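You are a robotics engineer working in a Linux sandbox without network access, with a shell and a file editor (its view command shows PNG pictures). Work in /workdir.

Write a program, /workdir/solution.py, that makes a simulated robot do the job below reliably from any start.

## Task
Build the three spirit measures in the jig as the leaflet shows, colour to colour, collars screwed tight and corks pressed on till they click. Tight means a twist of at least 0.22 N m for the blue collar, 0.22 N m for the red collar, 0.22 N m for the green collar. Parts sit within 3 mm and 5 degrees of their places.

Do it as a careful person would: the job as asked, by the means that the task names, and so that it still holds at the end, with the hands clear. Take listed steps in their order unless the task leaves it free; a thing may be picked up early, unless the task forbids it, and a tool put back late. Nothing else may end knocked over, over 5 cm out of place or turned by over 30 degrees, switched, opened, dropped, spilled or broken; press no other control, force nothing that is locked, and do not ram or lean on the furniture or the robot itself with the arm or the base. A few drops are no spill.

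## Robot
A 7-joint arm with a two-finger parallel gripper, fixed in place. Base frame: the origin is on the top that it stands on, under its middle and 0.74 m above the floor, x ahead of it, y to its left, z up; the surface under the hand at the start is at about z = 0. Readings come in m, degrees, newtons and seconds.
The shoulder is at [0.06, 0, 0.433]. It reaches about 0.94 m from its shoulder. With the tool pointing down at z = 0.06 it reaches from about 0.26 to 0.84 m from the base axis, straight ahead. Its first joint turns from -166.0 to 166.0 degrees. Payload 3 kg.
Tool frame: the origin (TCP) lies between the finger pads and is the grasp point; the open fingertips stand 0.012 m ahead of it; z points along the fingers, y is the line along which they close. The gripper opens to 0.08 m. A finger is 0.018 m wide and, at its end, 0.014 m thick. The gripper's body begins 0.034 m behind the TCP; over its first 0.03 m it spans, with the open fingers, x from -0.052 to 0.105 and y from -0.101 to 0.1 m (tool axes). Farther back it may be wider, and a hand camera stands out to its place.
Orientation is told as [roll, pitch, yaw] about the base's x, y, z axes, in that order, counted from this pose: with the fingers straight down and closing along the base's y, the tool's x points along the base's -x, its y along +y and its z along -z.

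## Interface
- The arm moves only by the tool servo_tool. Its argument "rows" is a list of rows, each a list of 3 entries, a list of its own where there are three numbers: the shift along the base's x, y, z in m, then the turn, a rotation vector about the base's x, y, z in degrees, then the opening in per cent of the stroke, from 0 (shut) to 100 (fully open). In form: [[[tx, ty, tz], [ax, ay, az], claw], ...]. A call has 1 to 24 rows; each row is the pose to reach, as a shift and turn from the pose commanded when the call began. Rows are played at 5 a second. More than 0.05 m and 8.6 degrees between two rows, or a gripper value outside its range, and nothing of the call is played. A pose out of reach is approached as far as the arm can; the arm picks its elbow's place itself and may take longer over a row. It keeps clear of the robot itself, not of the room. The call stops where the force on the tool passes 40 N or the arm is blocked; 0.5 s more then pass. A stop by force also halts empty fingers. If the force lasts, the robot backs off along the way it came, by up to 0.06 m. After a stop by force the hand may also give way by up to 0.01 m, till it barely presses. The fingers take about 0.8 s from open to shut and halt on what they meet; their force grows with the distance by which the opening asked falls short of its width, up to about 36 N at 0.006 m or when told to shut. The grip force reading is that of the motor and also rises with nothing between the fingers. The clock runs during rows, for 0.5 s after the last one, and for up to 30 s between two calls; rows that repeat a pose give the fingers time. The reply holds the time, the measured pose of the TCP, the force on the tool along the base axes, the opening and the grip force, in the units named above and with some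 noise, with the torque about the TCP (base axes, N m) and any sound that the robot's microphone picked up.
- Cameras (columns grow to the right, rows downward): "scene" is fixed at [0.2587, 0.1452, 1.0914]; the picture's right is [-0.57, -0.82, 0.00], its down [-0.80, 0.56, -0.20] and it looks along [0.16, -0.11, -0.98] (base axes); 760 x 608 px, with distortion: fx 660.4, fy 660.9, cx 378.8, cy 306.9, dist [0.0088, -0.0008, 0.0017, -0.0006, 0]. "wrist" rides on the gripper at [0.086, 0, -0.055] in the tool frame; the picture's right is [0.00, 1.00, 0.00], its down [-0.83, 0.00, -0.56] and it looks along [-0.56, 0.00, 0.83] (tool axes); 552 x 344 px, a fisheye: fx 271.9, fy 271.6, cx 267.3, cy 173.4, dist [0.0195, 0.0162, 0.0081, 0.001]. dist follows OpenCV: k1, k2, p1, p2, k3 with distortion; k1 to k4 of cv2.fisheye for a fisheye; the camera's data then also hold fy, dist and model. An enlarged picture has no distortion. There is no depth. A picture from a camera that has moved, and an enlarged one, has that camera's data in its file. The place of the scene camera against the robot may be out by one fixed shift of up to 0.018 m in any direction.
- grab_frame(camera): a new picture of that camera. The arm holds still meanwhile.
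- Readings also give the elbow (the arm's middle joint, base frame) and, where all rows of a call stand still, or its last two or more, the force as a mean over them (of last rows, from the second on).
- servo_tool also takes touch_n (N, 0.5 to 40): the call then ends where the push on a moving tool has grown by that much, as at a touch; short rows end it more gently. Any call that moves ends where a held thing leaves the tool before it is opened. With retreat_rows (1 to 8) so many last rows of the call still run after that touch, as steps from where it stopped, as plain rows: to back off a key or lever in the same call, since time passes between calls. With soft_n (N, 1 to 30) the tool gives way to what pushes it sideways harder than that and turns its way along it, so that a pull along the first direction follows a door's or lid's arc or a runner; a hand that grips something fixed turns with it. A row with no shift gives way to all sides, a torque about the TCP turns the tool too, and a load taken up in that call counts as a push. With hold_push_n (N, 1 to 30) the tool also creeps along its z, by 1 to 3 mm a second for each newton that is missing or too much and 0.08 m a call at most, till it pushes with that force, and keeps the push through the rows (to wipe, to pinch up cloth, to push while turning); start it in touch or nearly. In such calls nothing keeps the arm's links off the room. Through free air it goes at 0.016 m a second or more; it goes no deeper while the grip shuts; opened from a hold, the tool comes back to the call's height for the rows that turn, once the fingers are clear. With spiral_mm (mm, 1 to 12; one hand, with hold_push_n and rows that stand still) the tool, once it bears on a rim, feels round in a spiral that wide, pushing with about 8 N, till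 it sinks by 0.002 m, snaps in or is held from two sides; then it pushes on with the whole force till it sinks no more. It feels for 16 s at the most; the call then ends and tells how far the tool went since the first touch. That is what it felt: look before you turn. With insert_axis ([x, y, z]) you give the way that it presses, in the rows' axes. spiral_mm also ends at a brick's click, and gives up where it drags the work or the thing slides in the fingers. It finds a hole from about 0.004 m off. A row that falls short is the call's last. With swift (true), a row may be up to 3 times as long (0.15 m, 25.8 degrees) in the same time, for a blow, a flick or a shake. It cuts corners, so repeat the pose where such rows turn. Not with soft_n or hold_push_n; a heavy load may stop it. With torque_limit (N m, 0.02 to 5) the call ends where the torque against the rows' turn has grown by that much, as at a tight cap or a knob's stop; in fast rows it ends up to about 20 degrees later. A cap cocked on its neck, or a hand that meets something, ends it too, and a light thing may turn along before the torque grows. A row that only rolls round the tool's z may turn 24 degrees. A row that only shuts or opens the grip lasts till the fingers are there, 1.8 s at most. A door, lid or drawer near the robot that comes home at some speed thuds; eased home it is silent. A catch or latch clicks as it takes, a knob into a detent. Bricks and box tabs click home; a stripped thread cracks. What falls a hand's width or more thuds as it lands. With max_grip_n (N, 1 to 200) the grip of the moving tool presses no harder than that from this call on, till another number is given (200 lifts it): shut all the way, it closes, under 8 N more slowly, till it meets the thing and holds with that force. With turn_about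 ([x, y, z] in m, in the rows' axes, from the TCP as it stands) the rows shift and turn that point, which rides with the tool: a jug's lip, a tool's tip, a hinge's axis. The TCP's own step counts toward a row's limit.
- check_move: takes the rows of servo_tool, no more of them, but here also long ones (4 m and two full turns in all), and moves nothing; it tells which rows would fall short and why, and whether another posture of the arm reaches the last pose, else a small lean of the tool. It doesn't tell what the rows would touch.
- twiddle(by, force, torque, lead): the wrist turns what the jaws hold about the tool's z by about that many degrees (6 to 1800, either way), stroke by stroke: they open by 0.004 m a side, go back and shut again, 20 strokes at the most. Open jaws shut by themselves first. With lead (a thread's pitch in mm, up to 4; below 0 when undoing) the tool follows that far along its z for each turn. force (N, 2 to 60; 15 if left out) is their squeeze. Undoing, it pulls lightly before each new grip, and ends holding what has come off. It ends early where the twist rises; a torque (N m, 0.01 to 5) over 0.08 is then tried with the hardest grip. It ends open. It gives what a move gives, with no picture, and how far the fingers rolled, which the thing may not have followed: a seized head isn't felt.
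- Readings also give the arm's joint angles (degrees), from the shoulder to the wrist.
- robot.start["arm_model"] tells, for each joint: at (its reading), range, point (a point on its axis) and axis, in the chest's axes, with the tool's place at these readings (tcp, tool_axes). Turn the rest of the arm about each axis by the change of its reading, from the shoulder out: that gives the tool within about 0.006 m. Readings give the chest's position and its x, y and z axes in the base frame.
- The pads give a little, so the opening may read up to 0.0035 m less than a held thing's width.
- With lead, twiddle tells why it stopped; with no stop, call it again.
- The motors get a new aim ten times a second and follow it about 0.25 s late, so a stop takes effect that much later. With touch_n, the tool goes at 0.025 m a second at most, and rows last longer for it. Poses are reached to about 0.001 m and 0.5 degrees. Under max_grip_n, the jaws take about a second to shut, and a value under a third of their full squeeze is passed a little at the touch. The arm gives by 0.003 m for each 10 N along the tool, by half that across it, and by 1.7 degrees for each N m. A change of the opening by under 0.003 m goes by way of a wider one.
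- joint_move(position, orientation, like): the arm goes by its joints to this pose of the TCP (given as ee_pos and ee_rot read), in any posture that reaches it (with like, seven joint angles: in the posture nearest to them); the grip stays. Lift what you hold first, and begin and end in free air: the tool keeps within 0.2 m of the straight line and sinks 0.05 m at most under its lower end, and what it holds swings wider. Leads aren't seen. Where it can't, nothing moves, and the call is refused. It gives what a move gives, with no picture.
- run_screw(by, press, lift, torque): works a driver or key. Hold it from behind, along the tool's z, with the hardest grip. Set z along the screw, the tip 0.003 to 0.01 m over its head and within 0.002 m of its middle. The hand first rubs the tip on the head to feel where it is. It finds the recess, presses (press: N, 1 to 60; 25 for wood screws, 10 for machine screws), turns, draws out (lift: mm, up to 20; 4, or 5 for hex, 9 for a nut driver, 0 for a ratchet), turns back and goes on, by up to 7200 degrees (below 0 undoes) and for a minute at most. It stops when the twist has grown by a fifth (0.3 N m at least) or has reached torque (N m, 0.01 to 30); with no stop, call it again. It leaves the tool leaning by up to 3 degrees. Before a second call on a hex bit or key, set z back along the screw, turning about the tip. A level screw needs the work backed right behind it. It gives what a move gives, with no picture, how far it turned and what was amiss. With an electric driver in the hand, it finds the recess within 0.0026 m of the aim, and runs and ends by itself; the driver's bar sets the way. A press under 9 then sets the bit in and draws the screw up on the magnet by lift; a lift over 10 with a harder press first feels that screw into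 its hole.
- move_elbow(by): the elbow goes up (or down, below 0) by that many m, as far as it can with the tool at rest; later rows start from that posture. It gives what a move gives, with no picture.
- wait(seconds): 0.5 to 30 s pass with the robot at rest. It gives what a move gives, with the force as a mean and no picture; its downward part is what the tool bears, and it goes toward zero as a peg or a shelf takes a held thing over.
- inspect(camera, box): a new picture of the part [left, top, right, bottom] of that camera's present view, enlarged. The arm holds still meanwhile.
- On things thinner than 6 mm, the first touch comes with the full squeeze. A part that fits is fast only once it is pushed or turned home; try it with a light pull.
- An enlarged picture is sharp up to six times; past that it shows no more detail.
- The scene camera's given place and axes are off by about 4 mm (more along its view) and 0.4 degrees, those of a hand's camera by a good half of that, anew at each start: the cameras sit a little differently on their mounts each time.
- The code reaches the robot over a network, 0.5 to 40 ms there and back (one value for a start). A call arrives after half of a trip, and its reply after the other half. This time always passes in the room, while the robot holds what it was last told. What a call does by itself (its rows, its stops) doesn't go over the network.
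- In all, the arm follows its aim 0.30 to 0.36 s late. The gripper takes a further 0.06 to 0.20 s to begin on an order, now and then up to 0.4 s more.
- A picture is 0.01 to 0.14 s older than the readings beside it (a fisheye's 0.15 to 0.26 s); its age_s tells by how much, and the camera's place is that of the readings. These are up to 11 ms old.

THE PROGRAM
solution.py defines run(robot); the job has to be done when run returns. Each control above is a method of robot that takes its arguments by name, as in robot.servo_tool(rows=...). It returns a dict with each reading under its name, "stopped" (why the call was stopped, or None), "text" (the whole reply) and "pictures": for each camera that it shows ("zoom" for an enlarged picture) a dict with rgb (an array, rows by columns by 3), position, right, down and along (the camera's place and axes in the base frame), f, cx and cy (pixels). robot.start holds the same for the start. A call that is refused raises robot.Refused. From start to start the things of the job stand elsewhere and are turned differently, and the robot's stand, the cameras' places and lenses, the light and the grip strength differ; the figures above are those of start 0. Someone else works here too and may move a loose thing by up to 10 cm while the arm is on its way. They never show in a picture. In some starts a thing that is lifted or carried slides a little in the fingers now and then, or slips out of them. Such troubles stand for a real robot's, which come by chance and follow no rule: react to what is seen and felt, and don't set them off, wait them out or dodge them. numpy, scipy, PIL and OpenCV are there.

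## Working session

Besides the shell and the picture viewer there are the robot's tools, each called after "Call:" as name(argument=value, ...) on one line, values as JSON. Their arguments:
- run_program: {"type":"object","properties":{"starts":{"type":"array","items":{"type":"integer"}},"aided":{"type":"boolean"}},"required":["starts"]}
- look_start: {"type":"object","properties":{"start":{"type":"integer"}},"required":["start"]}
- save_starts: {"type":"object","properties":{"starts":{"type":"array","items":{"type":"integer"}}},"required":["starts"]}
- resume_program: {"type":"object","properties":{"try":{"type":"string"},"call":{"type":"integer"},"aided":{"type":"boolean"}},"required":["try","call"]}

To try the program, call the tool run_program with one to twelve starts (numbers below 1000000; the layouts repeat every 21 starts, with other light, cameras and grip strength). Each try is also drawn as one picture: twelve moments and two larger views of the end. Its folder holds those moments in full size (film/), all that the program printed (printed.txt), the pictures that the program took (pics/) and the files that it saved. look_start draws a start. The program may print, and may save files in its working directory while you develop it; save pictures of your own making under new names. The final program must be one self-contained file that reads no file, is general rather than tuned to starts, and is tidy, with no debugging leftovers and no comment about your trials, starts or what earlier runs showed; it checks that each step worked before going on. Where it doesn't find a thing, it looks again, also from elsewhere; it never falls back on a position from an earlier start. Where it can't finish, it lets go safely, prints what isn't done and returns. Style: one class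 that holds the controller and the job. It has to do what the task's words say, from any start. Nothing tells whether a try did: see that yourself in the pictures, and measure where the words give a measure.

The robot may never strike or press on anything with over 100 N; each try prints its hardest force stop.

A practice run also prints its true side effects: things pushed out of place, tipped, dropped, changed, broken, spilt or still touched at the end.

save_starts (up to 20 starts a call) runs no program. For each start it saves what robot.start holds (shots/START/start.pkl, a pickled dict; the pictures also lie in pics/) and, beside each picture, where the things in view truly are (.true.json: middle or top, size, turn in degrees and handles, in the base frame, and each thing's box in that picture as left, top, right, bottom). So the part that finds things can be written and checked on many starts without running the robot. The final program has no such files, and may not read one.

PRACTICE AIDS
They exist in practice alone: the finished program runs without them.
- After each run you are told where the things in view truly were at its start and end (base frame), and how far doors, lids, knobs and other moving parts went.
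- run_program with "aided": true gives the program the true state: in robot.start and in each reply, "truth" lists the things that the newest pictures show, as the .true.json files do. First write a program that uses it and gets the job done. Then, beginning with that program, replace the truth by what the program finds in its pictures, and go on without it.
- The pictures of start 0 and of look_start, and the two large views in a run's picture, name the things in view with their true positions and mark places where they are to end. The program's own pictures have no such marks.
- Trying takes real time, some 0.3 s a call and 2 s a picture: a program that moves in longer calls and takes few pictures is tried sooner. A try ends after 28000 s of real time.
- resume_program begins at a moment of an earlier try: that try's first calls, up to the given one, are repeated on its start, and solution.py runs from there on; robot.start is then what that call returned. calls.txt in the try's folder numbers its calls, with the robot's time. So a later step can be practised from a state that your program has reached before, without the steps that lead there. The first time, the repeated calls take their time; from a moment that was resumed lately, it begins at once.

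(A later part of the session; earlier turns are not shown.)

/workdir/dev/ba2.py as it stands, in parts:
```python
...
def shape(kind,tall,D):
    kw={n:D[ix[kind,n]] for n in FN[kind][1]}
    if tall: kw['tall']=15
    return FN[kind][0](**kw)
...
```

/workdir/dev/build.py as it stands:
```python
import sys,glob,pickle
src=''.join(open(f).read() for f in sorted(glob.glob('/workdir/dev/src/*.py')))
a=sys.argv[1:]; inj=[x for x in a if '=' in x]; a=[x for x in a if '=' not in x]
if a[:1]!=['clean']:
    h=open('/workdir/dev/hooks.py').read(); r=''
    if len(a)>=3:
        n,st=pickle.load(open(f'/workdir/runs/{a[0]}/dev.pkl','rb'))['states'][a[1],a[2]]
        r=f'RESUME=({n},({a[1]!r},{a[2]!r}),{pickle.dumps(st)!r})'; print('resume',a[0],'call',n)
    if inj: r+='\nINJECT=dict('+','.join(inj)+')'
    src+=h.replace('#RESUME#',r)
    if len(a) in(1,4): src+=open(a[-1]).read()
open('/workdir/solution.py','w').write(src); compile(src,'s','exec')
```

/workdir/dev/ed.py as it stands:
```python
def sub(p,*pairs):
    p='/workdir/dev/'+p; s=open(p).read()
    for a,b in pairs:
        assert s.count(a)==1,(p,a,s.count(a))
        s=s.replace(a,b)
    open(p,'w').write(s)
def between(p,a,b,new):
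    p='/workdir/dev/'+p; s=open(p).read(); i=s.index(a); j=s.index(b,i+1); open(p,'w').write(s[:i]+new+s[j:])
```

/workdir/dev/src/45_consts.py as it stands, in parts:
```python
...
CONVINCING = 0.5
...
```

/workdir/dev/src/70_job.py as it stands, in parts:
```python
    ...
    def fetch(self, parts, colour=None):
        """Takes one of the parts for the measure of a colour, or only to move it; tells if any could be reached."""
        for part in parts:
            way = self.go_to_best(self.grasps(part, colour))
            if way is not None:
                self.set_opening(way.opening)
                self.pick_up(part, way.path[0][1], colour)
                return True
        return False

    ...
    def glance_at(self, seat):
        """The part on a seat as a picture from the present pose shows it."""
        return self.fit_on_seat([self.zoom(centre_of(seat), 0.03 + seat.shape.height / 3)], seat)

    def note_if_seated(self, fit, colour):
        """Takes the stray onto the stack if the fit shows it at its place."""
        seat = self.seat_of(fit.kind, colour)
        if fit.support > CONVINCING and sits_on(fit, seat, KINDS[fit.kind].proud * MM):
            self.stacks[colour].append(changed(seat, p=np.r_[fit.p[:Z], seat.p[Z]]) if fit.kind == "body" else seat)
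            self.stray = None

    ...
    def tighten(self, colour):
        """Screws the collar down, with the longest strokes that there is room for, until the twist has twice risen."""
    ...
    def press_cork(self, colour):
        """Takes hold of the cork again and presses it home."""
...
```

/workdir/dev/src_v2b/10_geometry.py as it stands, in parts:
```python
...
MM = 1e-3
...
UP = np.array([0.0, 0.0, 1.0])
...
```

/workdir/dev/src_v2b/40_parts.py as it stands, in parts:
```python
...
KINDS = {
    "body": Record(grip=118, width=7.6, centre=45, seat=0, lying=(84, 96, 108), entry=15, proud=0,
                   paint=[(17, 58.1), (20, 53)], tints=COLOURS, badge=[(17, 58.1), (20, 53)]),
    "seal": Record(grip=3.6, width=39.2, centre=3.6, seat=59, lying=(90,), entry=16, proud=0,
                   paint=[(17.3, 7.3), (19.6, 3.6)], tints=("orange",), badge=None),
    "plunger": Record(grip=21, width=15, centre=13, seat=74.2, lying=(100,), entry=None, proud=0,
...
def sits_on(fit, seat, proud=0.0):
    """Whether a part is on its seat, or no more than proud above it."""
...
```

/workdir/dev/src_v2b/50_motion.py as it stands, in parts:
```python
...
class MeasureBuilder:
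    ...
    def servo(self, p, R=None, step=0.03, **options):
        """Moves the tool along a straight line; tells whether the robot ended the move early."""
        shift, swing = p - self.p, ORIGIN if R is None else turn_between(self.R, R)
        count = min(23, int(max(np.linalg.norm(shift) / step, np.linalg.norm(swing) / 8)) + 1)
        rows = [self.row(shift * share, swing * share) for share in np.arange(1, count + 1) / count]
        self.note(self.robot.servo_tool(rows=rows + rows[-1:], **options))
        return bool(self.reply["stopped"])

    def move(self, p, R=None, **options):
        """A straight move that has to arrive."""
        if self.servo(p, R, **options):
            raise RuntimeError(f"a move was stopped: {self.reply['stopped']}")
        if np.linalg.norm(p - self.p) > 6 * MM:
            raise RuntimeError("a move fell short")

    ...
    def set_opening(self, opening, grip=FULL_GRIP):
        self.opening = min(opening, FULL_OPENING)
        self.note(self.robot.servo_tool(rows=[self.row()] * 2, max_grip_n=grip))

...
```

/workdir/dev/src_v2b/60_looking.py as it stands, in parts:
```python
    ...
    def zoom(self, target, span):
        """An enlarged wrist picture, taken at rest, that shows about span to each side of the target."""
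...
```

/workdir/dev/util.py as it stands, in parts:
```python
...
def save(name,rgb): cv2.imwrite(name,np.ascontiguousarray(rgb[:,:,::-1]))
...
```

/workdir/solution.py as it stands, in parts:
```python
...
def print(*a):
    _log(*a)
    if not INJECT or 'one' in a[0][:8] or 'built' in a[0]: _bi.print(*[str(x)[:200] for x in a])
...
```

```bash
cd /workdir/dev; cat > /tmp/e.py <<'EOF'
import sys; sys.path.insert(0,'/workdir/dev')
from ed import *
J='src/70_job.py'
sub(J,
('''        self.set_opening(way.opening)
        self.move(above, R)

    def fasten''','''        self.set_opening(way.opening)
        self.servo(above + 6 * MM * UP, R)

    def fasten'''),
('''        if fit.support > CONVINCING and sits_on(fit, seat, KINDS[fit.kind].proud * MM):
''','''        if fit.support > (CONVINCING if fit.shape.clear else 0.56) and sits_on(fit, seat, KINDS[fit.kind].proud * MM):
'''))
EOF
python /tmp/e.py; cat src/10_geometry.py src/20_arm.py src/30_vision.py
```

```text
"""Builds three spirit measures in their jig, in the order of the leaflet.

Lengths are in metres and angles in degrees; the tables of shapes are in millimetres.
"""

from functools import cache
from types import SimpleNamespace as Record

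import cv2
import numpy as np
from scipy.ndimage import maximum_filter
from scipy.optimize import least_squares
from scipy.sparse.csgraph import shortest_path
from scipy.spatial import cKDTree
from scipy.spatial.transform import Rotation

MM = 1e-3
X, Y, Z = 0, 1, 2
UP = np.array([0.0, 0.0, 1.0])
ORIGIN = np.zeros(3)
UPRIGHT = np.eye(3)
FINGERS_DOWN = np.diag([-1.0, 1.0, -1.0])


# ---------------------------------------------------------------- geometry

def unit(v):
    return v / (np.linalg.norm(v, axis=-1, keepdims=True) + 1e-12)


def turn(vector):
    return Rotation.from_rotvec(vector, degrees=True).as_matrix()


def turn_between(start, end):
    return Rotation.from_matrix(end @ start.T).as_rotvec(degrees=True)


def spin(axis, degrees):
    """Rotations about one coordinate axis, for one angle or an array of them."""
    angle = np.radians(degrees)
    i, j = (axis + 1) % 3, (axis + 2) % 3
    R = np.zeros(np.shape(angle) + (3, 3))
    R[..., axis, axis] = 1
    R[..., i, i] = R[..., j, j] = np.cos(angle)
    R[..., j, i] = np.sin(angle)
    R[..., i, j] = -np.sin(angle)
    return R


def heading(direction):
    return np.degrees(np.arctan2(direction[Y], direction[X]))


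def lean(R):
    return np.degrees(np.arccos(np.clip(R[Z, Z], -1, 1)))


def tool_axes(yaw, tilt=0):
    """Fingers down and closing level; a positive tilt raises the camera's side."""
    return spin(Z, yaw) @ spin(Y, tilt) @ FINGERS_DOWN


def aligning(start, end):
    """The smallest rotation that takes one direction to another."""
    axis = np.cross(start, end)
    return turn(unit(axis) * np.degrees(np.arctan2(np.linalg.norm(axis), start @ end)))


def directions(step):
    """Directions spread evenly over the sphere, about step apart."""
    count = int(4 * np.pi / np.radians(step) ** 2)
    z, around = np.linspace(1, -1, 2 * count + 1)[1::2], np.arange(count) * np.pi * (3 - np.sqrt(5))
    return np.column_stack([np.sqrt(1 - z * z) * np.cos(around), np.sqrt(1 - z * z) * np.sin(around), z])


def steps_within(reach, step):
    return np.arange(-int(reach / step), int(reach / step) + 1) * step


def table_grid(xs, ys, z=0.0):
    return np.stack(np.broadcast_arrays(xs[:, None], ys[None, :], z), -1)


def level_distance(a, b):
    return np.linalg.norm((a - b)[..., :Z], axis=-1)


def gap_to_boxes(points, boxes):
    """Signed distance from each point to the nearest of some axis-aligned boxes."""
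    gap = np.full(points.shape[:-1], np.inf)
    for low, high in boxes:
        d = np.array([np.maximum(low[i] - points[..., i], points[..., i] - high[i]) for i in (X, Y, Z)])
        gap = np.minimum(gap, np.linalg.norm(np.maximum(d, 0), axis=0) + np.minimum(d.max(axis=0), 0))
    return gap


def behind_boxes(points, eye, boxes):
    hidden = np.zeros(points.shape[:-1], bool)
    inverse = 1 / (eye - points + 1e-12)
    for low, high in boxes:
        a, b = (low - points) * inverse, (high - points) * inverse
        enter, leave = np.minimum(a, b).max(-1), np.maximum(a, b).min(-1)
        hidden |= (enter < leave) & (leave > 0) & (enter < 1)
    return hidden


def box_edges(box):
    for axis in range(3):
        a, b = (axis + 1) % 3, (axis + 2) % 3
        for i, j in np.ndindex(2, 2):
            edge = box.copy()
            edge[:, a], edge[:, b] = box[i, a], box[j, b]
            yield edge


def along_line(start, end, spacing):
    count = int(np.linalg.norm(end - start) / spacing) + 2
    return np.linspace(start, end, count)


def circle(radius, z, spacing):
    a = np.linspace(0, 2 * np.pi, int(2 * np.pi * radius / spacing) + 4, endpoint=False)
    return np.column_stack([radius * np.cos(a), radius * np.sin(a), np.full_like(a, z)])


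# ---------------------------------------------------------------- shapes

def make_shape(profile=None, boxes=(), marks=(), clear=False, edged=True):
    """A solid: a (radius, height) profile turned about z, boxes, and lines printed on it."""
    shape = Record(profile=None, boxes=[np.array(box, float) * MM for box in boxes], clear=clear)
    edges = [edge for box in shape.boxes for edge in box_edges(box)]
    shape.lines = (edges if edged else []) + [np.array(mark, float) * MM for mark in marks]
    skin = [along_line(*edge, 12 * MM) for edge in edges]
    if profile is not None:
        shape.profile = np.array(profile, float) * MM
        shape.radius, shape.height = shape.profile.max(axis=0)
        section = np.zeros((1800, 260), np.uint8)
        cv2.fillPoly(section, [np.round(np.array(profile) * 10 + 10).astype(np.int32)], 1)
        shape.section = cv2.erode(section, np.ones((5, 5), np.uint8)).astype(bool)
        for start, end in zip(shape.profile[1:-1], shape.profile[2:]):
            skin += [circle(r, z, 7 * MM) for r, z in along_line(start, end, 10 * MM)[:-1]]
    shape.skin = np.vstack(skin)
    return shape


def body_shape(top):
    profile = [(0, 0), (15, 0), (15, 8.7), (11.4, 8.7), (11.4, 40), (20, 48.6), (20, 58.1), (14.5, 58.1),
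               (14.5, 71.2), (12.55, 74.2), (3.8, 74.2), (3.8, top - 1.3), (2.4, top), (0, top)]
    return make_shape(profile, [[(15, -3.8, 0), (43.8, 3.8, 6.9)], [(-43.8, -3.8, 0), (-15, 3.8, 6.9)]])


def jig_shape():
    boxes, marks = [[(-64, -151.7, 0), (49.5, 151.7, 8)]], []
    for y in SOCKET_Y.values():
        boxes.append([(-32, y - 29, 8), (32, y + 29, 21.9)])
        label = [(-61.2, y - 42.5, 8), (-48, y - 42.5, 8), (-48, y + 42.5, 8), (-61.2, y + 42.5, 8)]
        marks += zip(label, label[1:])
    return make_shape(None, boxes, marks)


def finger_boxes(width):
    half, boxes = width / MM / 2, []
    for inner, outer, back, front, depth in ((0, 15, -10, 12, 9), (3, 22, -22, -6, 10), (5, 27, -36, -18, 11)):
        boxes.append([(-depth, half + inner, back), (depth, half + outer, front)])
        boxes.append([(-depth, -half - outer, back), (depth, -half - inner, front)])
    return np.array(boxes) * MM


def hand_boxes(width):
    """The gripper in the tool frame."""
    return np.concatenate([HOUSING, CAMERA, finger_boxes(width)])


@cache
def hand_skin(width):
    return np.vstack([along_line(*edge, 15 * MM) for box in hand_boxes(width) for edge in box_edges(box)])


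def changed(record, **fields):
    return Record(**{**vars(record), **fields})


def by_cost(options):
    return sorted(options, key=lambda option: option.cost)


def placed(shape, p, R, **more):
    return Record(shape=shape, p=np.array(p, float), R=R, **more)


def skin_of(thing):
    return thing.shape.skin @ thing.R.T + thing.p


def gap_to(points, fixture):
    return gap_to_boxes((points - fixture.p) @ fixture.R, fixture.shape.boxes)


HOUSING = np.array([[(-22, -102, -125), (22, 105, -34)], [(-53, -20, -83), (-20, 20, -44)],
                    [(-34, -34, -110), (34, 34, -86)], [(-47, -47, -170), (47, 47, -103)],
                    [(-62, -95, -145), (62, -30, -103)]]) * MM
CAMERA = np.array([[(72, -14, -81), (96, 14, -49)], [(90, -14, -76), (106, 14, -58)],
                   [(28, -7, -103), (82, 7, -66)]]) * MM
SOCKET_Y = {"blue": 95, "red": 0, "green": -95}
JIG = jig_shape()
JIG_FLOOR, JIG_TOP = 8 * MM, 22 * MM
SHAPES = {
    "body": body_shape(149.2),
    "seal": make_shape([(15.05, 0), (19.6, 0), (19.6, 7.3), (15.05, 7.3)]),
    "plunger": make_shape([(4.5, 0), (11.5, 0), (11.5, 3.9), (7.5, 3.9), (7.5, 25.9), (4.5, 25.9)]),
    "tube": make_shape([(15.15, 0), (18, 0), (18, 44), (15.15, 44)], clear=True),
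    "spacer": make_shape([(11, 0), (13, 0), (14.85, 2), (14.85, 6), (18, 6), (18, 21), (11, 21)]),
    "collar": make_shape([(4.4, 0), (21.9, 0), (21.9, 11.1), (17, 14), (4.4, 14)]),
    "cork": make_shape([(4.4, 0), (12.5, 0), (12.5, 8), (10.5, 8), (9.2, 30), (4.4, 30)]),
}
TALL_BODY = body_shape(164.2)
BODY_WITHOUT_BAR = make_shape(SHAPES["body"].profile / MM)
FINISHED_MEASURES = make_shape(None, [[(-20, y - 20, 0), (20, y + 20, 175)] for y in SOCKET_Y.values()])
SHEET = [(3, -210, 0), (3, 210, 0), (300, 210, 0), (300, -210, 0)]
LEAFLET = make_shape(None, [[(0, -212, -180), (302, 212, 0)]], zip(SHEET, SHEET[1:] + SHEET[:1]), edged=False)
LEAFLET_SLOPE = 61.5
ROBOT_STAND = make_shape(None, [[(-108, -108, 0), (108, 108, 70)], [(-200, -131, 69), (147, 215, 101)],
                                [(-100, -95, 100), (135, 95, 200)], [(-5, -65, 200), (125, 65, 480)],
                                [(-200, 130, 100), (-120, 210, 1500)]])
WALLS = make_shape(None, [[(470, -900, 0), (900, 900, 1500)], [(-500, 630, 0), (900, 900, 1500)],
                          [(-500, -900, 0), (900, -630, 1500)]])
UNSEEN_PARTS = make_shape(None, [[(-300, -630, 0), (470, 630, 170)], [(330, -300, 0), (470, 300, 280)]])


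# ---------------------------------------------------------------- the arm

SHOULDER = np.array([0.06, 0.0, 0.433])
UPPER_ARM = np.array([0.0825, 0.0, 0.316])
FOREARM = np.array([-0.0825, 0.0, 0.384])
WRIST_OFFSET, TOOL_LENGTH = 0.088, 0.207
JOINT_LOW = np.array([-160, -95, -160, 35, -160, -29, -203])
JOINT_HIGH = np.array([160, 95, 160, 171, 160, 175, 113])
JOINT_WEIGHTS = np.array([1, 1, 0.7, 1, 0.7, 0.6, 0.3])
ROLLS = np.arange(JOINT_LOW[6], JOINT_HIGH[6], 3.0)
LINK_RADII = np.array([0.085, 0.07, 0.07, 0.07, 0.065, 0.065, 0.06])


def arm_pose(q):
    """TCP position, tool axes and the centres of spheres round the links, for rows of joint angles."""
    upper = spin(Z, q[:, 0]) @ spin(Y, q[:, 1]) @ spin(Z, q[:, 2])
    fore = upper @ spin(Y, q[:, 3])
    hand = fore @ spin(Z, q[:, 4]) @ spin(Y, q[:, 5])
    elbow = SHOULDER + upper @ UPPER_ARM
    wrist = elbow + fore @ FOREARM
    flange = wrist - WRIST_OFFSET * hand[:, :, X]
    links = [elbow + share * (wrist - elbow) for share in (0, 0.3, 0.55, 0.8)]
    links += [wrist + 0.06 * hand[:, :, Y], wrist - 0.06 * hand[:, :, Y], flange]
    return flange + TOOL_LENGTH * hand[:, :, Z], hand @ spin(Z, q[:, 6]), np.stack(links, 1)


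def cramp(q):
    """How near each joint is to its end: 0 well away, over 1 past it or with the arm folded onto the shoulder."""
    folding = 10 * np.sin(np.radians(q[..., 2:3])) ** 2 * np.eye(7)[3]
    room = np.minimum(q - JOINT_LOW, JOINT_HIGH - folding - q) / [15, 15, 15, 10, 15, 12, 20]
    return np.maximum(1 - room, 0)


def strain(q):
    """How awkward postures are; infinite where they don't exist or leave the joints' range."""
    cost = (cramp(q) ** 2).sum(-1) + (q[..., 2] / 70) ** 2 + 0.3 * np.sin(np.radians(q[..., 4] / 2)) ** 2
    return np.where((cramp(q) <= 1).all(-1), cost, np.inf)


def postures(p, R):
    """Joint angles for a tool pose: one row for each roll of the last joint and each bend of the wrist."""
    roll, bend = np.tile(ROLLS, 2), np.repeat([1, -1], len(ROLLS))
    hand = R @ spin(Z, -roll)
    reach = p - TOOL_LENGTH * R[:, Z] + WRIST_OFFSET * hand[:, :, X] - SHOULDER
    a, b = np.linalg.norm(UPPER_ARM), np.linalg.norm(FOREARM)
    with np.errstate(invalid="ignore"):
        q4 = np.arccos(((reach ** 2).sum(1) - a * a - b * b) / (2 * a * b))
        q4 = np.degrees(q4 + np.arcsin(UPPER_ARM[X] / a) - np.arcsin(FOREARM[X] / b))
        in_fore = spin(Y, -q4) @ UPPER_ARM + FOREARM
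        in_hand = np.einsum("nij,ni->nj", hand, reach)
        q6 = bend * np.arccos(in_fore[:, Z] / np.hypot(in_hand[:, X], in_hand[:, Z]))
        q6 = (np.degrees(q6 + np.arctan2(-in_hand[:, X], in_hand[:, Z])) + 90) % 360 - 90
    across = np.einsum("nij,nj->ni", spin(Y, q6), in_hand) * np.sign(in_fore[:, :1])
    q5 = np.degrees(np.arctan2(-across[:, Y], across[:, X]))
    upper = hand @ spin(Y, -q6) @ spin(Z, -q5) @ spin(Y, -q4)
    ways = []
    for side in (1, -1):
        shoulder = [np.arctan2(side * upper[:, Y, Z], side * upper[:, X, Z]),
                    side * np.arccos(np.clip(upper[:, Z, Z], -1, 1)),
                    np.arctan2(side * upper[:, Z, Y], -side * upper[:, Z, X])]
        ways.append(np.column_stack([*np.degrees(shoulder), q4, q5, q6, roll]))
    return np.where((strain(ways[0]) <= strain(ways[1]))[:, None], *ways)


def lifted(q, rise):
    """The posture near q that has the tool higher up, turned as little as the joints allow."""
    (p,), (R,), _ = arm_pose(q[None])

    def misfit(trial):
        (there,), (axes,), _ = arm_pose(trial[None])
        return np.r_[(there - p - rise * UP) / 0.01, turn_between(R, axes) / 5, (trial - q) / 30]

    return least_squares(misfit, np.clip(q, JOINT_LOW, JOINT_HIGH), bounds=(JOINT_LOW, JOINT_HIGH), ftol=0.01).x


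def gliding(chain, track):
    """A chain of postures bent so that the TCP follows a track; the tool takes its last lean early and keeps it."""
    first, last = arm_pose(chain[[0, -1]])[1][:, Z]
    ups = unit(first + np.minimum(np.linspace(0, 4, len(chain)), 1)[:, None] * (last - first))

    def whole(inner):
        return np.vstack([chain[0], inner.reshape(-1, 7), chain[-1]])

    def misfit(inner):
        q = whole(inner)
        p, R, _ = arm_pose(q)
        strides = np.diff(q, axis=0, prepend=q[:1]) * JOINT_WEIGHTS
        discomfort = 3 * cramp(q) + 8 * cramp(q) ** 6
        return np.hstack([(p - track) / 0.015, (R[:, Z] - ups) / 0.03, strides / 8, discomfort]).ravel()

    involved = np.eye(len(chain), len(chain) - 2, -1) + np.eye(len(chain), len(chain) - 2, -2)
    return whole(least_squares(misfit, chain[1:-1].ravel(), ftol=0.003, max_nfev=60,
                               jac_sparsity=np.kron(involved, np.ones((20, 7)))).x)


def joint_distance(a, b):
    return np.linalg.norm((a - b) * JOINT_WEIGHTS, axis=-1)


# ---------------------------------------------------------------- pictures

def texture(rgb):
    """A picture, smoothed too, and as its grain the doubled direction of its edges."""
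    rgb = rgb.astype(np.float32)
    smooth = cv2.GaussianBlur(rgb, (0, 0), 0.8)
    tone = np.log(smooth + 30)
    du, dv = (cv2.Sobel(tone, -1, i, 1 - i, scale=1 / 8) for i in (1, 0))
    uu, vv, uv = (cv2.GaussianBlur(m.sum(-1), (0, 0), 1.2) for m in (du * du, dv * dv, du * dv))
    grain = np.dstack([uu - vv, 2 * uv]) / (uu + vv + 0.02 ** 2)[..., None]
    return {"rgb": rgb, "smooth": smooth, "grain": grain, "size": np.array(rgb.shape[1::-1])}


def make_view(picture, hand=None):
    """A picture with its camera; hand is the tool's pose and opening, where the fingers may hide things."""
    return Record(
        **texture(picture["rgb"]), hand=hand, eye=np.array(picture["position"], float),
        axes=np.column_stack([picture[name] for name in ("right", "down", "along")]).astype(float),
        focal=np.array([picture["f"], picture.get("fy", picture["f"])]),
        centre=np.array([picture["cx"], picture["cy"]]), model=picture.get("model"), dist=picture.get("dist"))


def remounted(view, mount):
    """The view with its camera shifted and turned in its own axes."""
    return changed(view, eye=view.eye + view.axes @ mount[:3], axes=view.axes @ turn(mount[3:]))


def pixel_size(view, point):
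    return np.linalg.norm(point - view.eye) / view.focal[X]


def shrunk(view, point, pixel):
    """The view made so coarse that a pixel has the given size at the point."""
    size = np.round(view.size * min(pixel_size(view, point) / pixel, 1)).astype(int)
    scale = size / view.size
    return changed(view, **texture(cv2.resize(view.rgb, size, interpolation=cv2.INTER_AREA)),
                   focal=view.focal * scale, centre=(view.centre + 0.5) * scale - 0.5)


def project(view, points):
    x, y, z = np.moveaxis((points - view.eye) @ view.axes, -1, 0)
    k = view.dist
    if view.model == "fisheye":
        r = np.hypot(x, y) + 1e-12
        angle = np.arctan2(r, z)
        s = angle ** 2
        scale = angle * (1 + s * (k[0] + s * (k[1] + s * (k[2] + s * k[3])))) / r
        a, b = x * scale, y * scale
    else:
        a, b = x / np.maximum(z, 1e-4), y / np.maximum(z, 1e-4)
        if view.model:
            s = np.minimum(a * a + b * b, 4)
            scale = 1 + s * (k[0] + s * (k[1] + s * k[4]))
            a, b = (a * scale + 2 * k[2] * a * b + k[3] * (s + 2 * a * a),
                    b * scale + 2 * k[3] * a * b + k[2] * (s + 2 * b * b))
    return np.stack([a, b], -1) * view.focal + view.centre


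def in_frame(view, uv):
    return np.all((uv > 2) & (uv < view.size - 3), axis=-1)


def sample(image, uv):
    flat = uv.reshape(-1, uv.shape[-2], 2).astype(np.float32)
    values = cv2.remap(image, flat, None, cv2.INTER_LINEAR, borderMode=cv2.BORDER_REPLICATE)
    return values.reshape(uv.shape[:-1] + image.shape[2:])


def behind(thing, points, eye):
    """Which of the points the thing hides from the eye."""
    shape, points, eye = thing.shape, (points - thing.p) @ thing.R, (eye - thing.p) @ thing.R
    hidden = behind_boxes(points, eye, [box + np.array([[0.1], [-0.1]]) * MM for box in shape.boxes])
    if shape.profile is not None and not shape.clear:
        steps = np.cumsum(np.linspace(0.5, 3, 60)) * MM
        rays = points[..., None, :] + unit(eye - points)[..., None, :] * steps[:, None]
        r = np.clip(np.hypot(rays[..., X], rays[..., Y]) * 1e4 + 10.5, 13, 259).astype(int)
        z = np.clip(rays[..., Z] * 1e4 + 10.5, 0, 1799).astype(int)
        hidden |= shape.section[z, r].any(axis=-1)
    return hidden


def in_sight(view, points, others=()):
    seen = in_frame(view, project(view, points))
    if view.hand is not None:
        p, R, width = view.hand
        boxes = np.concatenate([HOUSING, finger_boxes(width)]) + np.array([[-1], [1]]) * MM
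        seen &= ~behind_boxes((points - p) @ R, (view.eye - p) @ R, boxes)
    for other in others:
        seen &= ~behind(other, points, view.eye)
    return seen


def outline(shape, eye, spacing):
    """Points on the edges and the silhouette of a shape, with their tangents, all in its own frame."""
    lines, points, tangents = list(shape.lines), [], []
    if shape.profile is not None:
        bearing, distance = np.arctan2(eye[Y], eye[X]), np.hypot(eye[X], eye[Y]) + 1e-9
        for (r0, z0), (r1, z1) in zip(shape.profile, np.roll(shape.profile, -1, axis=0)):
            if r0 == 0:
                continue
            points.append(circle(r0, z0, spacing))
            tangents.append(unit(np.cross(UP, points[-1])))
            if z1 - z0 > 2.5 * MM:
                cosine = (r0 + (eye[Z] - z0) * (r1 - r0) / (z1 - z0)) / distance
                for a in bearing + np.array([1, -1]) * np.arccos(cosine) if abs(cosine) < 1 else ():
                    lines.append(np.array([[r * np.cos(a), r * np.sin(a), z] for r, z in ((r0, z0), (r1, z1))]))
    for start, end in lines:
        marks = along_line(start, end, spacing)
        points.append((marks[1:] + marks[:-1]) / 2)
        tangents.append(np.tile(unit(end - start), (len(marks) - 1, 1)))
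    return np.vstack(points), np.vstack(tangents)


def edges_in_view(view, thing, spacing, others=()):
    """The thing's visible edge points in its own frame, their pixels and their normals in the picture."""
    points, tangents = outline(thing.shape, (view.eye - thing.p) @ thing.R, spacing)
    world = points @ thing.R.T + thing.p
    seen = in_sight(view, world, [thing, *others])
    uv = project(view, world[seen])
    along = project(view, world[seen] + tangents[seen] @ thing.R.T * 1e-4) - uv
    return points[seen], uv, unit(along)[:, ::-1] * [1, -1]


def edge_offsets(view, uv, normals, reach):
    """How far along each normal the picture shows an edge, and how surely."""
    offsets = np.arange(-reach - 1, reach + 1.01, 0.5)
    line = uv[:, None] + normals[:, None] * offsets[:, None]
    sideways = normals[:, None, ::-1] * [1, -1]
    tones = sum(sample(view.smooth, line + s * sideways) for s in (-1.5, 0, 1.5)) / 3
    tones /= tones.mean(axis=1, keepdims=True) + 30
    slope = np.linalg.norm(tones[:, 2:] - tones[:, :-2], axis=-1)
    left, middle, right, offsets = slope[:, :-2], slope[:, 1:-1], slope[:, 2:], offsets[2:-2]
    peaks = (middle >= left) & (middle > right)
    merit = peaks * middle / (middle + 0.06) * np.exp(-0.5 * (offsets / reach) ** 2)
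    rows, best = np.arange(len(uv)), merit.argmax(axis=1)
    left, middle, right = left[rows, best], middle[rows, best], right[rows, best]
    found = offsets[best] + 0.25 * np.clip((right - left) / (2 * middle - left - right + 1e-9), -1, 1)
    return found, peaks[rows, best] * middle ** 2 / (middle ** 2 + 0.025 ** 2)


def fit_pose(views, thing, doubt, reach=10, spacing=1.2 * MM, others=()):
    """The thing moved so that its edges lie on those in the views.

    doubt tells how far off each shift and turn (base axes) may be; six more entries free the camera's mount.
    The result's support is the share of its edges that the views show.
    """
    doubt = np.pad(np.array(doubt, float), (0, 12 - len(doubt)))
    free = np.flatnonzero(doubt)

    def posed(x):
        x = x * doubt
        return changed(thing, p=thing.p + x[:3], R=turn(x[3:6]) @ thing.R, mount=x[6:], support=0.0)

    def pixels(x, seen):
        trial = posed(x)
        return np.concatenate([(project(remounted(view, trial.mount), points @ trial.R.T + trial.p) * normals).sum(1)
                               for view, points, normals in seen])

    x = np.zeros(12)
    for reach in [*np.geomspace(reach, 2.5, 2 + int(np.log(reach / 2.5) / 0.4)), 2.5]:
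        trial, seen, found = posed(x), [], []
        for view in views:
            points, uv, normals = edges_in_view(remounted(view, trial.mount), trial, spacing, others)
            if len(points) > 10:
                seen.append((view, points, normals))
                found.append(edge_offsets(view, uv, normals, reach))
        if not seen:
            return trial
        (gap, weight), now = np.hstack(found), pixels(x, seen)
        J = np.column_stack([(pixels(x + 0.01 * np.eye(12)[i], seen) - now) / 0.01 for i in free])
        step = np.zeros(len(free))
        for _ in range(5):
            w = 0.1 * weight / (1 + ((gap - J @ step) / (0.25 * reach)) ** 2) ** 2
            step = np.linalg.solve(J.T @ (J * w[:, None]) + np.eye(len(free)), J.T @ (w * gap) - x[free])
        x[free] += step
    return changed(posed(x), support=float(np.mean(weight * (np.abs(gap - J @ step) < 1.5))))


def best_supported(fits):
    return max(fits, key=lambda fit: fit.support)


def best_shift(views, thing, shifts, spacing, others=()):
    """The thing moved by the shift at which its edges match the grain of the views best."""
    match = np.zeros(len(shifts))
    for view in views:
        points, _, normals = edges_in_view(view, thing, spacing, others)
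        if len(points) >= 12:
            uv = project(view, points @ thing.R.T + thing.p + shifts[:, None])
            expected = np.column_stack([normals[:, 0] ** 2 - normals[:, 1] ** 2, 2 * normals.prod(axis=1)])
            match += ((sample(view.grain, uv) * expected).sum(-1) * in_frame(view, uv)).mean(axis=1) / len(views)
    return changed(thing, p=thing.p + shifts[match.argmax()], match=float(match.max()))


def slide_over_table(view, thing, radius, spacing, others=()):
    steps = steps_within(radius, 2.2 * pixel_size(view, thing.p))
    return best_shift([view], thing, table_grid(steps, steps).reshape(-1, 3), spacing, others)


def without(view, things):
    """The view with the edges of known things wiped from its grain."""
    keep = np.ones(view.size[::-1], np.uint8)
    for thing in things:
        uv = edges_in_view(view, thing, 1.5 * pixel_size(view, thing.p))[1].round().astype(int)
        keep[uv[:, 1], uv[:, 0]] = 0
    return changed(view, grain=view.grain * cv2.erode(keep, np.ones((4, 4), np.uint8))[..., None])


def contrast(rgb):
    tone = np.log(rgb + 30)
    tone = 2 * tone - tone.mean(-1, keepdims=True)
    return (cv2.GaussianBlur(tone, (0, 0), 0.7) - cv2.GaussianBlur(tone, (0, 0), 6)).astype(np.float32)


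def match_jig(view):
    """The pose at which the jig's dark plate, pale blocks and coloured labels best fit the view."""
    step, half = 4 * MM, 0.17
    floor = table_grid(np.arange(-0.3, 0.9, step), np.arange(-0.8, 0.9, step), 0.015)
    plan = contrast(sample(view.rgb, project(view, floor))) * in_sight(view, floor)[..., None].astype(np.float32)
    energy = (plan ** 2).sum(-1)
    around = table_grid(*[np.arange(-half, half + MM, step)] * 2)
    best = Record(match=-1.0)
    for yaw in range(0, 360, 4):
        x, y, _ = np.moveaxis(around @ spin(Z, yaw) / MM, -1, 0)
        paint = np.zeros(x.shape + (3,), np.float32) + (170, 160, 130)
        paint[(x > -64) & (x < 49) & (abs(y) < 150)] = (75, 78, 85)
        for middle, label in zip(SOCKET_Y.values(), ((80, 110, 190), (180, 70, 65), (80, 150, 80))):
            side = abs(y - middle)
            paint[(abs(x) < 32) & (side < 29) & (side > 5) & (abs(x) + side > 22)] = (190, 188, 165)
            paint[(x > -62) & (x < -48) & (side < 42)] = label
        mask = ((x > -75) & (x < 60) & (abs(y) < 160)).astype(np.float32)
        template = contrast(paint) * mask[..., None]
        spread = np.sqrt(np.maximum(cv2.matchTemplate(energy, mask, cv2.TM_CCORR), 0) + 5)
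        match = cv2.matchTemplate(plan, template, cv2.TM_CCORR) / spread / np.linalg.norm(template)
        if match.max() > best.match:
            corner = floor[np.unravel_index(match.argmax(), match.shape)]
            best = placed(JIG, [corner[X] + half, corner[Y] + half, 0], spin(Z, yaw), match=float(match.max()))
    return best
```

```bash
cd /workdir/dev; python build.py clean; python - <<'EOF'
import ast,re
s=open('/workdir/solution.py').read(); t=ast.parse(s)
names=[n.name for n in ast.walk(t) if isinstance(n,ast.FunctionDef)]
for n in t.body:
    if isinstance(n,ast.Assign): names+=[x.id for x in ast.walk(n.targets[0]) if isinstance(x,ast.Name)]
    if isinstance(n,(ast.Import,ast.ImportFrom)): names+=[a.asname or a.name for a in n.names]
print('unused',[n for n in names if len(re.findall(r'\b'+n+r'\b',s))<2])
for f in ast.walk(t):
    if isinstance(f,ast.FunctionDef):
        st={x.id for x in ast.walk(f) if isinstance(x,ast.Name) and isinstance(x.ctx,ast.Store)}|{a.arg for a in f.args.args}
        ld={x.id for x in ast.walk(f) if isinstance(x,ast.Name) and isinstance(x.ctx,ast.Load)}
        if st-ld-{'_','self'}: print(f.name,st-ld)
print('long',[i+1 for i,l in enumerate(s.split('\n')) if len(l)>120], len(s.split('\n')))
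EOF
```

```text
unused ['__init__']
long [] 1637
```

```bash
cd /workdir/dev; cat > /tmp/e.py <<'EOF'
import sys; sys.path.insert(0,'/workdir/dev')
from ed import *
J='src/70_job.py'
between(J,'    def fasten(','    # ------------------------------------------------------------ the job','''    def fasten(self, colour):
        """Tightens a collar or presses a cork that hasn't clicked yet, and checks that it is then home."""
        part = self.stacks[colour][-1]
        if part.kind == "collar":
            self.tighten(colour)
            if not sits_on(self.glance_at(part), part):
                raise RuntimeError("the collar is not home")
        if part.kind == "cork" and not self.clicked:
            self.press_cork(colour)
            if not self.clicked:
                raise RuntimeError("the cork did not click")

''')
EOF
python /tmp/e.py; python build.py clean; cp -r src src_v3; cp ../solution.py final_v3.py; for r in ../runs/036*; do grep -c "snap" $r/log.txt; done
```

```text
3
3
3
3
```

Call:
run_program(starts=[10,11,12,13])

```text
start 10: the program ran to its end; ended at 1730 s after 894 calls; force stops 0; side effects: none; picture: runs/040_start10/film.png
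truly, at the start (base frame, m): blue valve body middle [0.113, 0.824, 0.075], turned 26.0 degrees; seal ring middle [-0.009, 0.48, 0.004], turned -12.0 degrees; plunger middle [0.328, 0.375, 0.013], turned -82.0 degrees; sight tube middle [0.536, 0.127, 0.022], turned -59.0 degrees; red valve body middle [0.544, 0.709, 0.082], turned -105.0 degrees; seal ring middle [0.357, 0.767, 0.004], turned 133.0 degrees; plunger middle [0.345, 0.682, 0.013], turned -20.0 degrees; sight tube middle [0.472, 0.076, 0.022], turned 88.0 degrees; spacer ring middle [0.31, 0.443, 0.011], turned -133.0 degrees; green valve body middle [0.257, 0.726, 0.075], turned -174.0 degrees; seal ring middle [0.386, 0.559, 0.004], turned -6.0 degrees; plunger middle [0.224, 0.63, 0.013], turned 32.0 degrees; sight tube middle [0.336, 0.143, 0.022], turned -140.0 degrees; blue collar middle [0.28, 0.229, 0.007], turned 134.0 degrees; blue cork middle [0.271, 0.105, 0.015], turned 149.0 degrees; red collar middle [0.37, 0.314, 0.007], turned -143.0 degrees
truly, at the end (base frame, m): blue valve body middle [0.215, 0.495, 0.083], turned -90.0 degrees; seal ring middle [0.214, 0.4, 0.071], turned -97.0 degrees; sight tube middle [0.215, 0.305, 0.097], turned -17.0 degrees; red valve body middle [0.214, 0.4, 0.09], turned 89.0 degrees; seal ring middle [0.215, 0.306, 0.071], turned -79.0 degrees; plunger middle [0.215, 0.305, 0.095], turned -16.0 degrees; sight tube middle [0.215, 0.4, 0.097], turned -159.0 degrees; spacer ring middle [0.214, 0.399, 0.123], turned -78.0 degrees; green valve body middle [0.215, 0.305, 0.083], turned -89.0 degrees; plunger middle [0.214, 0.4, 0.095], turned 26.0 degrees; sight tube middle [0.215, 0.495, 0.097], turned -59.0 degrees; blue collar middle [0.215, 0.495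, 0.126], turned 170.0 degrees; blue cork middle [0.215, 0.495, 0.149], turned 63.0 degrees; red collar middle [0.214, 0.4, 0.141], turned -167.0 degrees; red cork middle [0.214, 0.4, 0.164], turned 68.0 degrees; green collar middle [0.215, 0.305, 0.126], turned -172.0 degrees
green seal: the seal is not in the fingers
red tube: the fingers missed the tube
green collar: the collar is not in the fingers
red cork: the cork is not in the fingers
The three measures are built.

start 11: the program ran to its end; ended at 1834 s after 954 calls; force stops 0; side effects: none; picture: runs/040_start11/film.png
truly, at the start (base frame, m): blue valve body middle [0.751, 0.251, 0.075], turned 134.0 degrees; seal ring middle [0.297, 0.269, 0.004], turned -180.0 degrees; plunger middle [0.265, 0.038, 0.013], turned 21.0 degrees; sight tube middle [0.163, -0.423, 0.022], turned 152.0 degrees; red valve body middle [0.436, 0.097, 0.082], turned 58.0 degrees; seal ring middle [0.225, 0.154, 0.004], turned -170.0 degrees; plunger middle [0.539, 0.107, 0.013], turned 66.0 degrees; sight tube middle [0.002, -0.343, 0.022], turned -139.0 degrees; spacer ring middle [0.132, -0.316, 0.011], turned -128.0 degrees; green valve body middle [0.486, 0.308, 0.075], turned -97.0 degrees; seal ring middle [0.598, 0.244, 0.004], turned -33.0 degrees; plunger middle [0.729, 0.033, 0.013], turned 162.0 degrees; sight tube middle [0.207, -0.375, 0.022], turned -123.0 degrees; blue collar middle [0.317, -0.358, 0.007], turned -132.0 degrees; blue cork middle [0.441, -0.113, 0.015], turned -3.0 degrees; red collar middle [0.204, -0.205, 0.007], turned -165.0 degrees
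truly, at the end (base frame, m): blue valve body middle [0.396, 0.021, 0.083], turned 45.0 degrees; seal ring middle [0.329, -0.045, 0.071], turned 94.0 degrees; plunger middle [0.397, 0.021, 0.095], turned 152.0 degrees; sight tube middle [0.329, -0.045, 0.097], turned 171.0 degrees; red valve body middle [0.329, -0.046, 0.09], turned -134.0 degrees; seal ring middle [0.396, 0.021, 0.071], turned 171.0 degrees; plunger middle [0.329, -0.046, 0.095], turned -132.0 degrees; sight tube middle [0.262, -0.112, 0.097], turned 155.0 degrees; spacer ring middle [0.329, -0.045, 0.123], turned -95.0 degrees; green valve body middle [0.262, -0.113, 0.083], turned 46.0 degrees; seal ring middle [0.262, -0.113, 0.071], turned 136.0 degrees; plunger middle [0.261, -0.113, 0.095], turned -138.0 degrees; sight tube middle [0.396, 0.021, 0.097], turned -86.0 degrees; blue collar middle [0.396, 0.021, 0.126], turned -126.0 degrees; blue cork middle [0.396, 0.021, 0.149], turned -3.0 degrees; red collar middle [0.329, -0.046, 0.141], turned 171.0 degrees
green collar: the collar is not in the fingers
The three measures are built.

start 12: the program ran to its end; ended at 1757 s after 925 calls; force stops 0; side effects: none; picture: runs/040_start12/film.png
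truly, at the start (base frame, m): blue valve body middle [0.741, 0.037, 0.075], turned 45.0 degrees; seal ring middle [0.381, 0.21, 0.004], turned -44.0 degrees; plunger middle [0.82, 0.172, 0.013], turned -87.0 degrees; sight tube middle [0.356, -0.434, 0.022], turned 148.0 degrees; red valve body middle [0.688, 0.261, 0.082], turned 32.0 degrees; seal ring middle [0.555, 0.165, 0.004], turned -22.0 degrees; sight tube middle [0.469, -0.122, 0.022], turned 79.0 degrees; spacer ring middle [0.314, -0.216, 0.011], turned -45.0 degrees; green valve body middle [0.617, -0.036, 0.075], turned -43.0 degrees; seal ring middle [0.338, 0.284, 0.004], turned 7.0 degrees; plunger middle [0.504, -0.055, 0.013], turned -66.0 degrees; sight tube middle [0.187, -0.362, 0.022], turned -29.0 degrees; blue collar middle [0.231, -0.252, 0.007], turned 23.0 degrees; blue cork middle [0.049, -0.227, 0.015], turned -36.0 degrees; red collar middle [0.135, -0.477, 0.007], turned -105.0 degrees; red cork middle [0.401, -0.227, 0.015], turned 113.0 degrees
truly, at the end (base frame, m): blue valve body middle [0.432, 0.057, 0.083], turned 45.0 degrees; seal ring middle [0.431, 0.057, 0.071], turned -146.0 degrees; plunger middle [0.297, -0.077, 0.095], turned -52.0 degrees; sight tube middle [0.297, -0.079, 0.097], turned 66.0 degrees; red valve body middle [0.365, -0.011, 0.09], turned -135.0 degrees; seal ring middle [0.364, -0.011, 0.071], turned -158.0 degrees; plunger middle [0.364, -0.011, 0.095], turned -158.0 degrees; sight tube middle [0.431, 0.056, 0.097], turned 123.0 degrees; spacer ring middle [0.365, -0.011, 0.123], turned 45.0 degrees; green valve body middle [0.297, -0.078, 0.083], turned 46.0 degrees; seal ring middle [0.297, -0.078, 0.071], turned -36.0 degrees; plunger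 middle [0.431, 0.056, 0.095], turned -126.0 degrees; sight tube middle [0.365, -0.011, 0.097], turned 50.0 degrees; blue collar middle [0.432, 0.057, 0.126], turned 46.0 degrees; blue cork middle [0.432, 0.057, 0.149], turned -123.0 degrees; red collar middle [0.365, -0.011, 0.141], turned 84.0 degrees
green body: the body is not in the fingers
red plunger: the plunger is not in the fingers
green tube: a move fell short
The three measures are built.

start 13: the program ran to its end; ended at 1575 s after 872 calls; force stops 0; side effects: none; picture: runs/040_start13/film.png
truly, at the start (base frame, m): blue valve body middle [0.228, 0.574, 0.075], turned 88.0 degrees; seal ring middle [0.448, 0.498, 0.004], turned -81.0 degrees; plunger middle [0.377, 0.185, 0.013], turned 54.0 degrees; sight tube middle [0.16, -0.239, 0.022], turned -109.0 degrees; red valve body middle [0.335, 0.699, 0.082], turned -44.0 degrees; seal ring middle [0.093, 0.251, 0.004], turned -179.0 degrees; plunger middle [0.296, 0.412, 0.013], turned -164.0 degrees; sight tube middle [0.477, 0.071, 0.022], turned 16.0 degrees; spacer ring middle [0.297, -0.187, 0.011], turned 131.0 degrees; green valve body middle [0.46, 0.331, 0.075], turned 158.0 degrees; seal ring middle [0.085, 0.381, 0.004], turned -178.0 degrees; plunger middle [0.384, 0.381, 0.013], turned -55.0 degrees; sight tube middle [0.385, 0.056, 0.022], turned -120.0 degrees; blue collar middle [0.509, -0.082, 0.007], turned 164.0 degrees; blue cork middle [0.328, -0.033, 0.015], turned -152.0 degrees; red collar middle [0.464, 0.17, 0.007], turned -101.0 degrees
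truly, at the end (base frame, m): blue valve body middle [0.265, 0.295, 0.083], turned -89.0 degrees; seal ring middle [0.265, 0.105, 0.071], turned 136.0 degrees; plunger middle [0.265, 0.295, 0.095], turned 71.0 degrees; sight tube middle [0.266, 0.105, 0.097], turned -84.0 degrees; red valve body middle [0.266, 0.2, 0.09], turned -89.0 degrees; seal ring middle [0.265, 0.295, 0.071], turned 170.0 degrees; plunger middle [0.265, 0.2, 0.095], turned -144.0 degrees; sight tube middle [0.265, 0.2, 0.097], turned -80.0 degrees; spacer ring middle [0.266, 0.2, 0.123], turned -48.0 degrees; green valve body middle [0.265, 0.105, 0.083], turned -89.0 degrees; seal ring middle [0.265, 0.2, 0.071], turned 86.0 degrees; plunger middle [0.265, 0.105, 0.095], turned 109.0 degrees; sight tube middle [0.265, 0.295, 0.097], turned -117.0 degrees; blue collar middle [0.265, 0.295, 0.126], turned 174.0 degrees; blue cork middle [0.265, 0.295, 0.149], turned -36.0 degrees; red collar middle [0.266, 0.2, 0.141], turned 175.0 degrees
The three measures are built.
```

View /workdir/runs/040_start10/film.png

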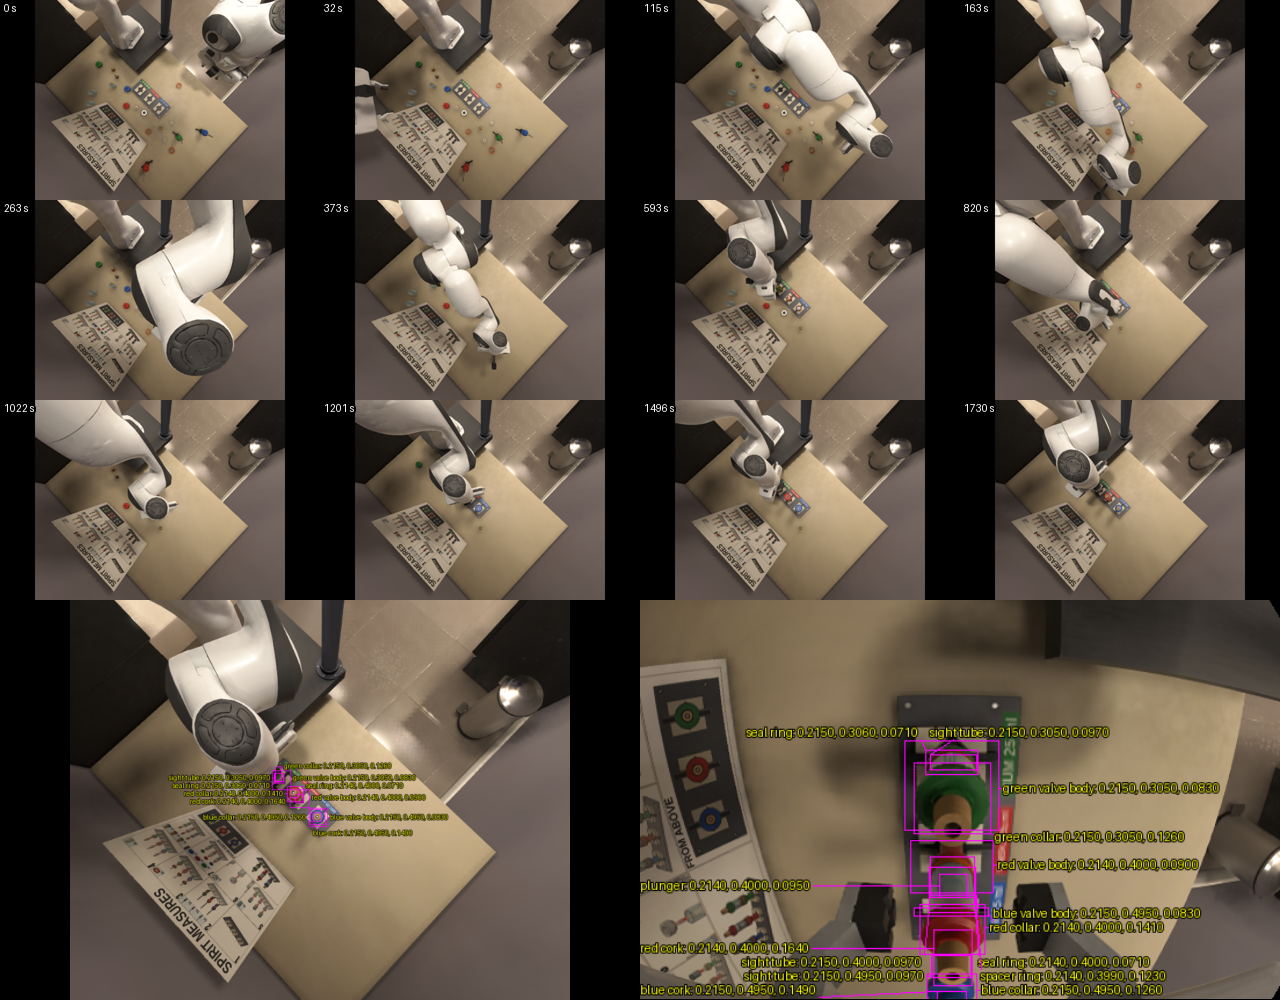

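```bash
cd /workdir/runs; ls 040_start10 040_start10/film; ls 040_start10/pics | tail -4; python -c "
from PIL import Image; import glob
for f in sorted(glob.glob('040_start10/film/*'))[-4:]:
    try: print(f,Image.open(f).size)
    except Exception as e: print(f)"; df -h /workdir | tail -1
```

```text
040_start10:
calls.txt
film
film.png
pics
printed.txt
solution.py

040_start10/film:
00_0s.png
01_32s.png
02_115s.png
03_163s.png
04_263s.png
05_373s.png
06_593s.png
07_820s.png
08_1022s.png
09_1201s.png
10_1496s.png
11_1730s.png
943_zoom.json
943_zoom.png
952_zoom.json
952_zoom.png
040_start10/film/08_1022s.png (640, 400)
040_start10/film/09_1201s.png (640, 400)
040_start10/film/10_1496s.png (640, 400)
040_start10/film/11_1730s.png (640, 400)
/dev/vda        252G  2.3G   79G   3% /
```

```bash
cd /workdir/dev; cat > ends.py <<'EOF'
import sys,glob
from PIL import Image
runs=sys.argv[1:]; W=Image.new('RGB',(1040,400*len(runs)))
for i,r in enumerate(runs):
    d=glob.glob(f'/workdir/runs/{r}')[0]
    W.paste(Image.open(d+'/film.png').crop((640,600,1280,1000)),(0,400*i))
    z=sorted(glob.glob(d+'/pics/*zoom.png'),key=lambda f:int(f.split('/')[-1].split('_')[0]))[-1]
    W.paste(Image.open(z).resize((400,400)),(640,400*i))
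W.save('/tmp/a.png')
EOF
python ends.py 040_start11 040_start12 040_start13
```

```text
(no output)
```

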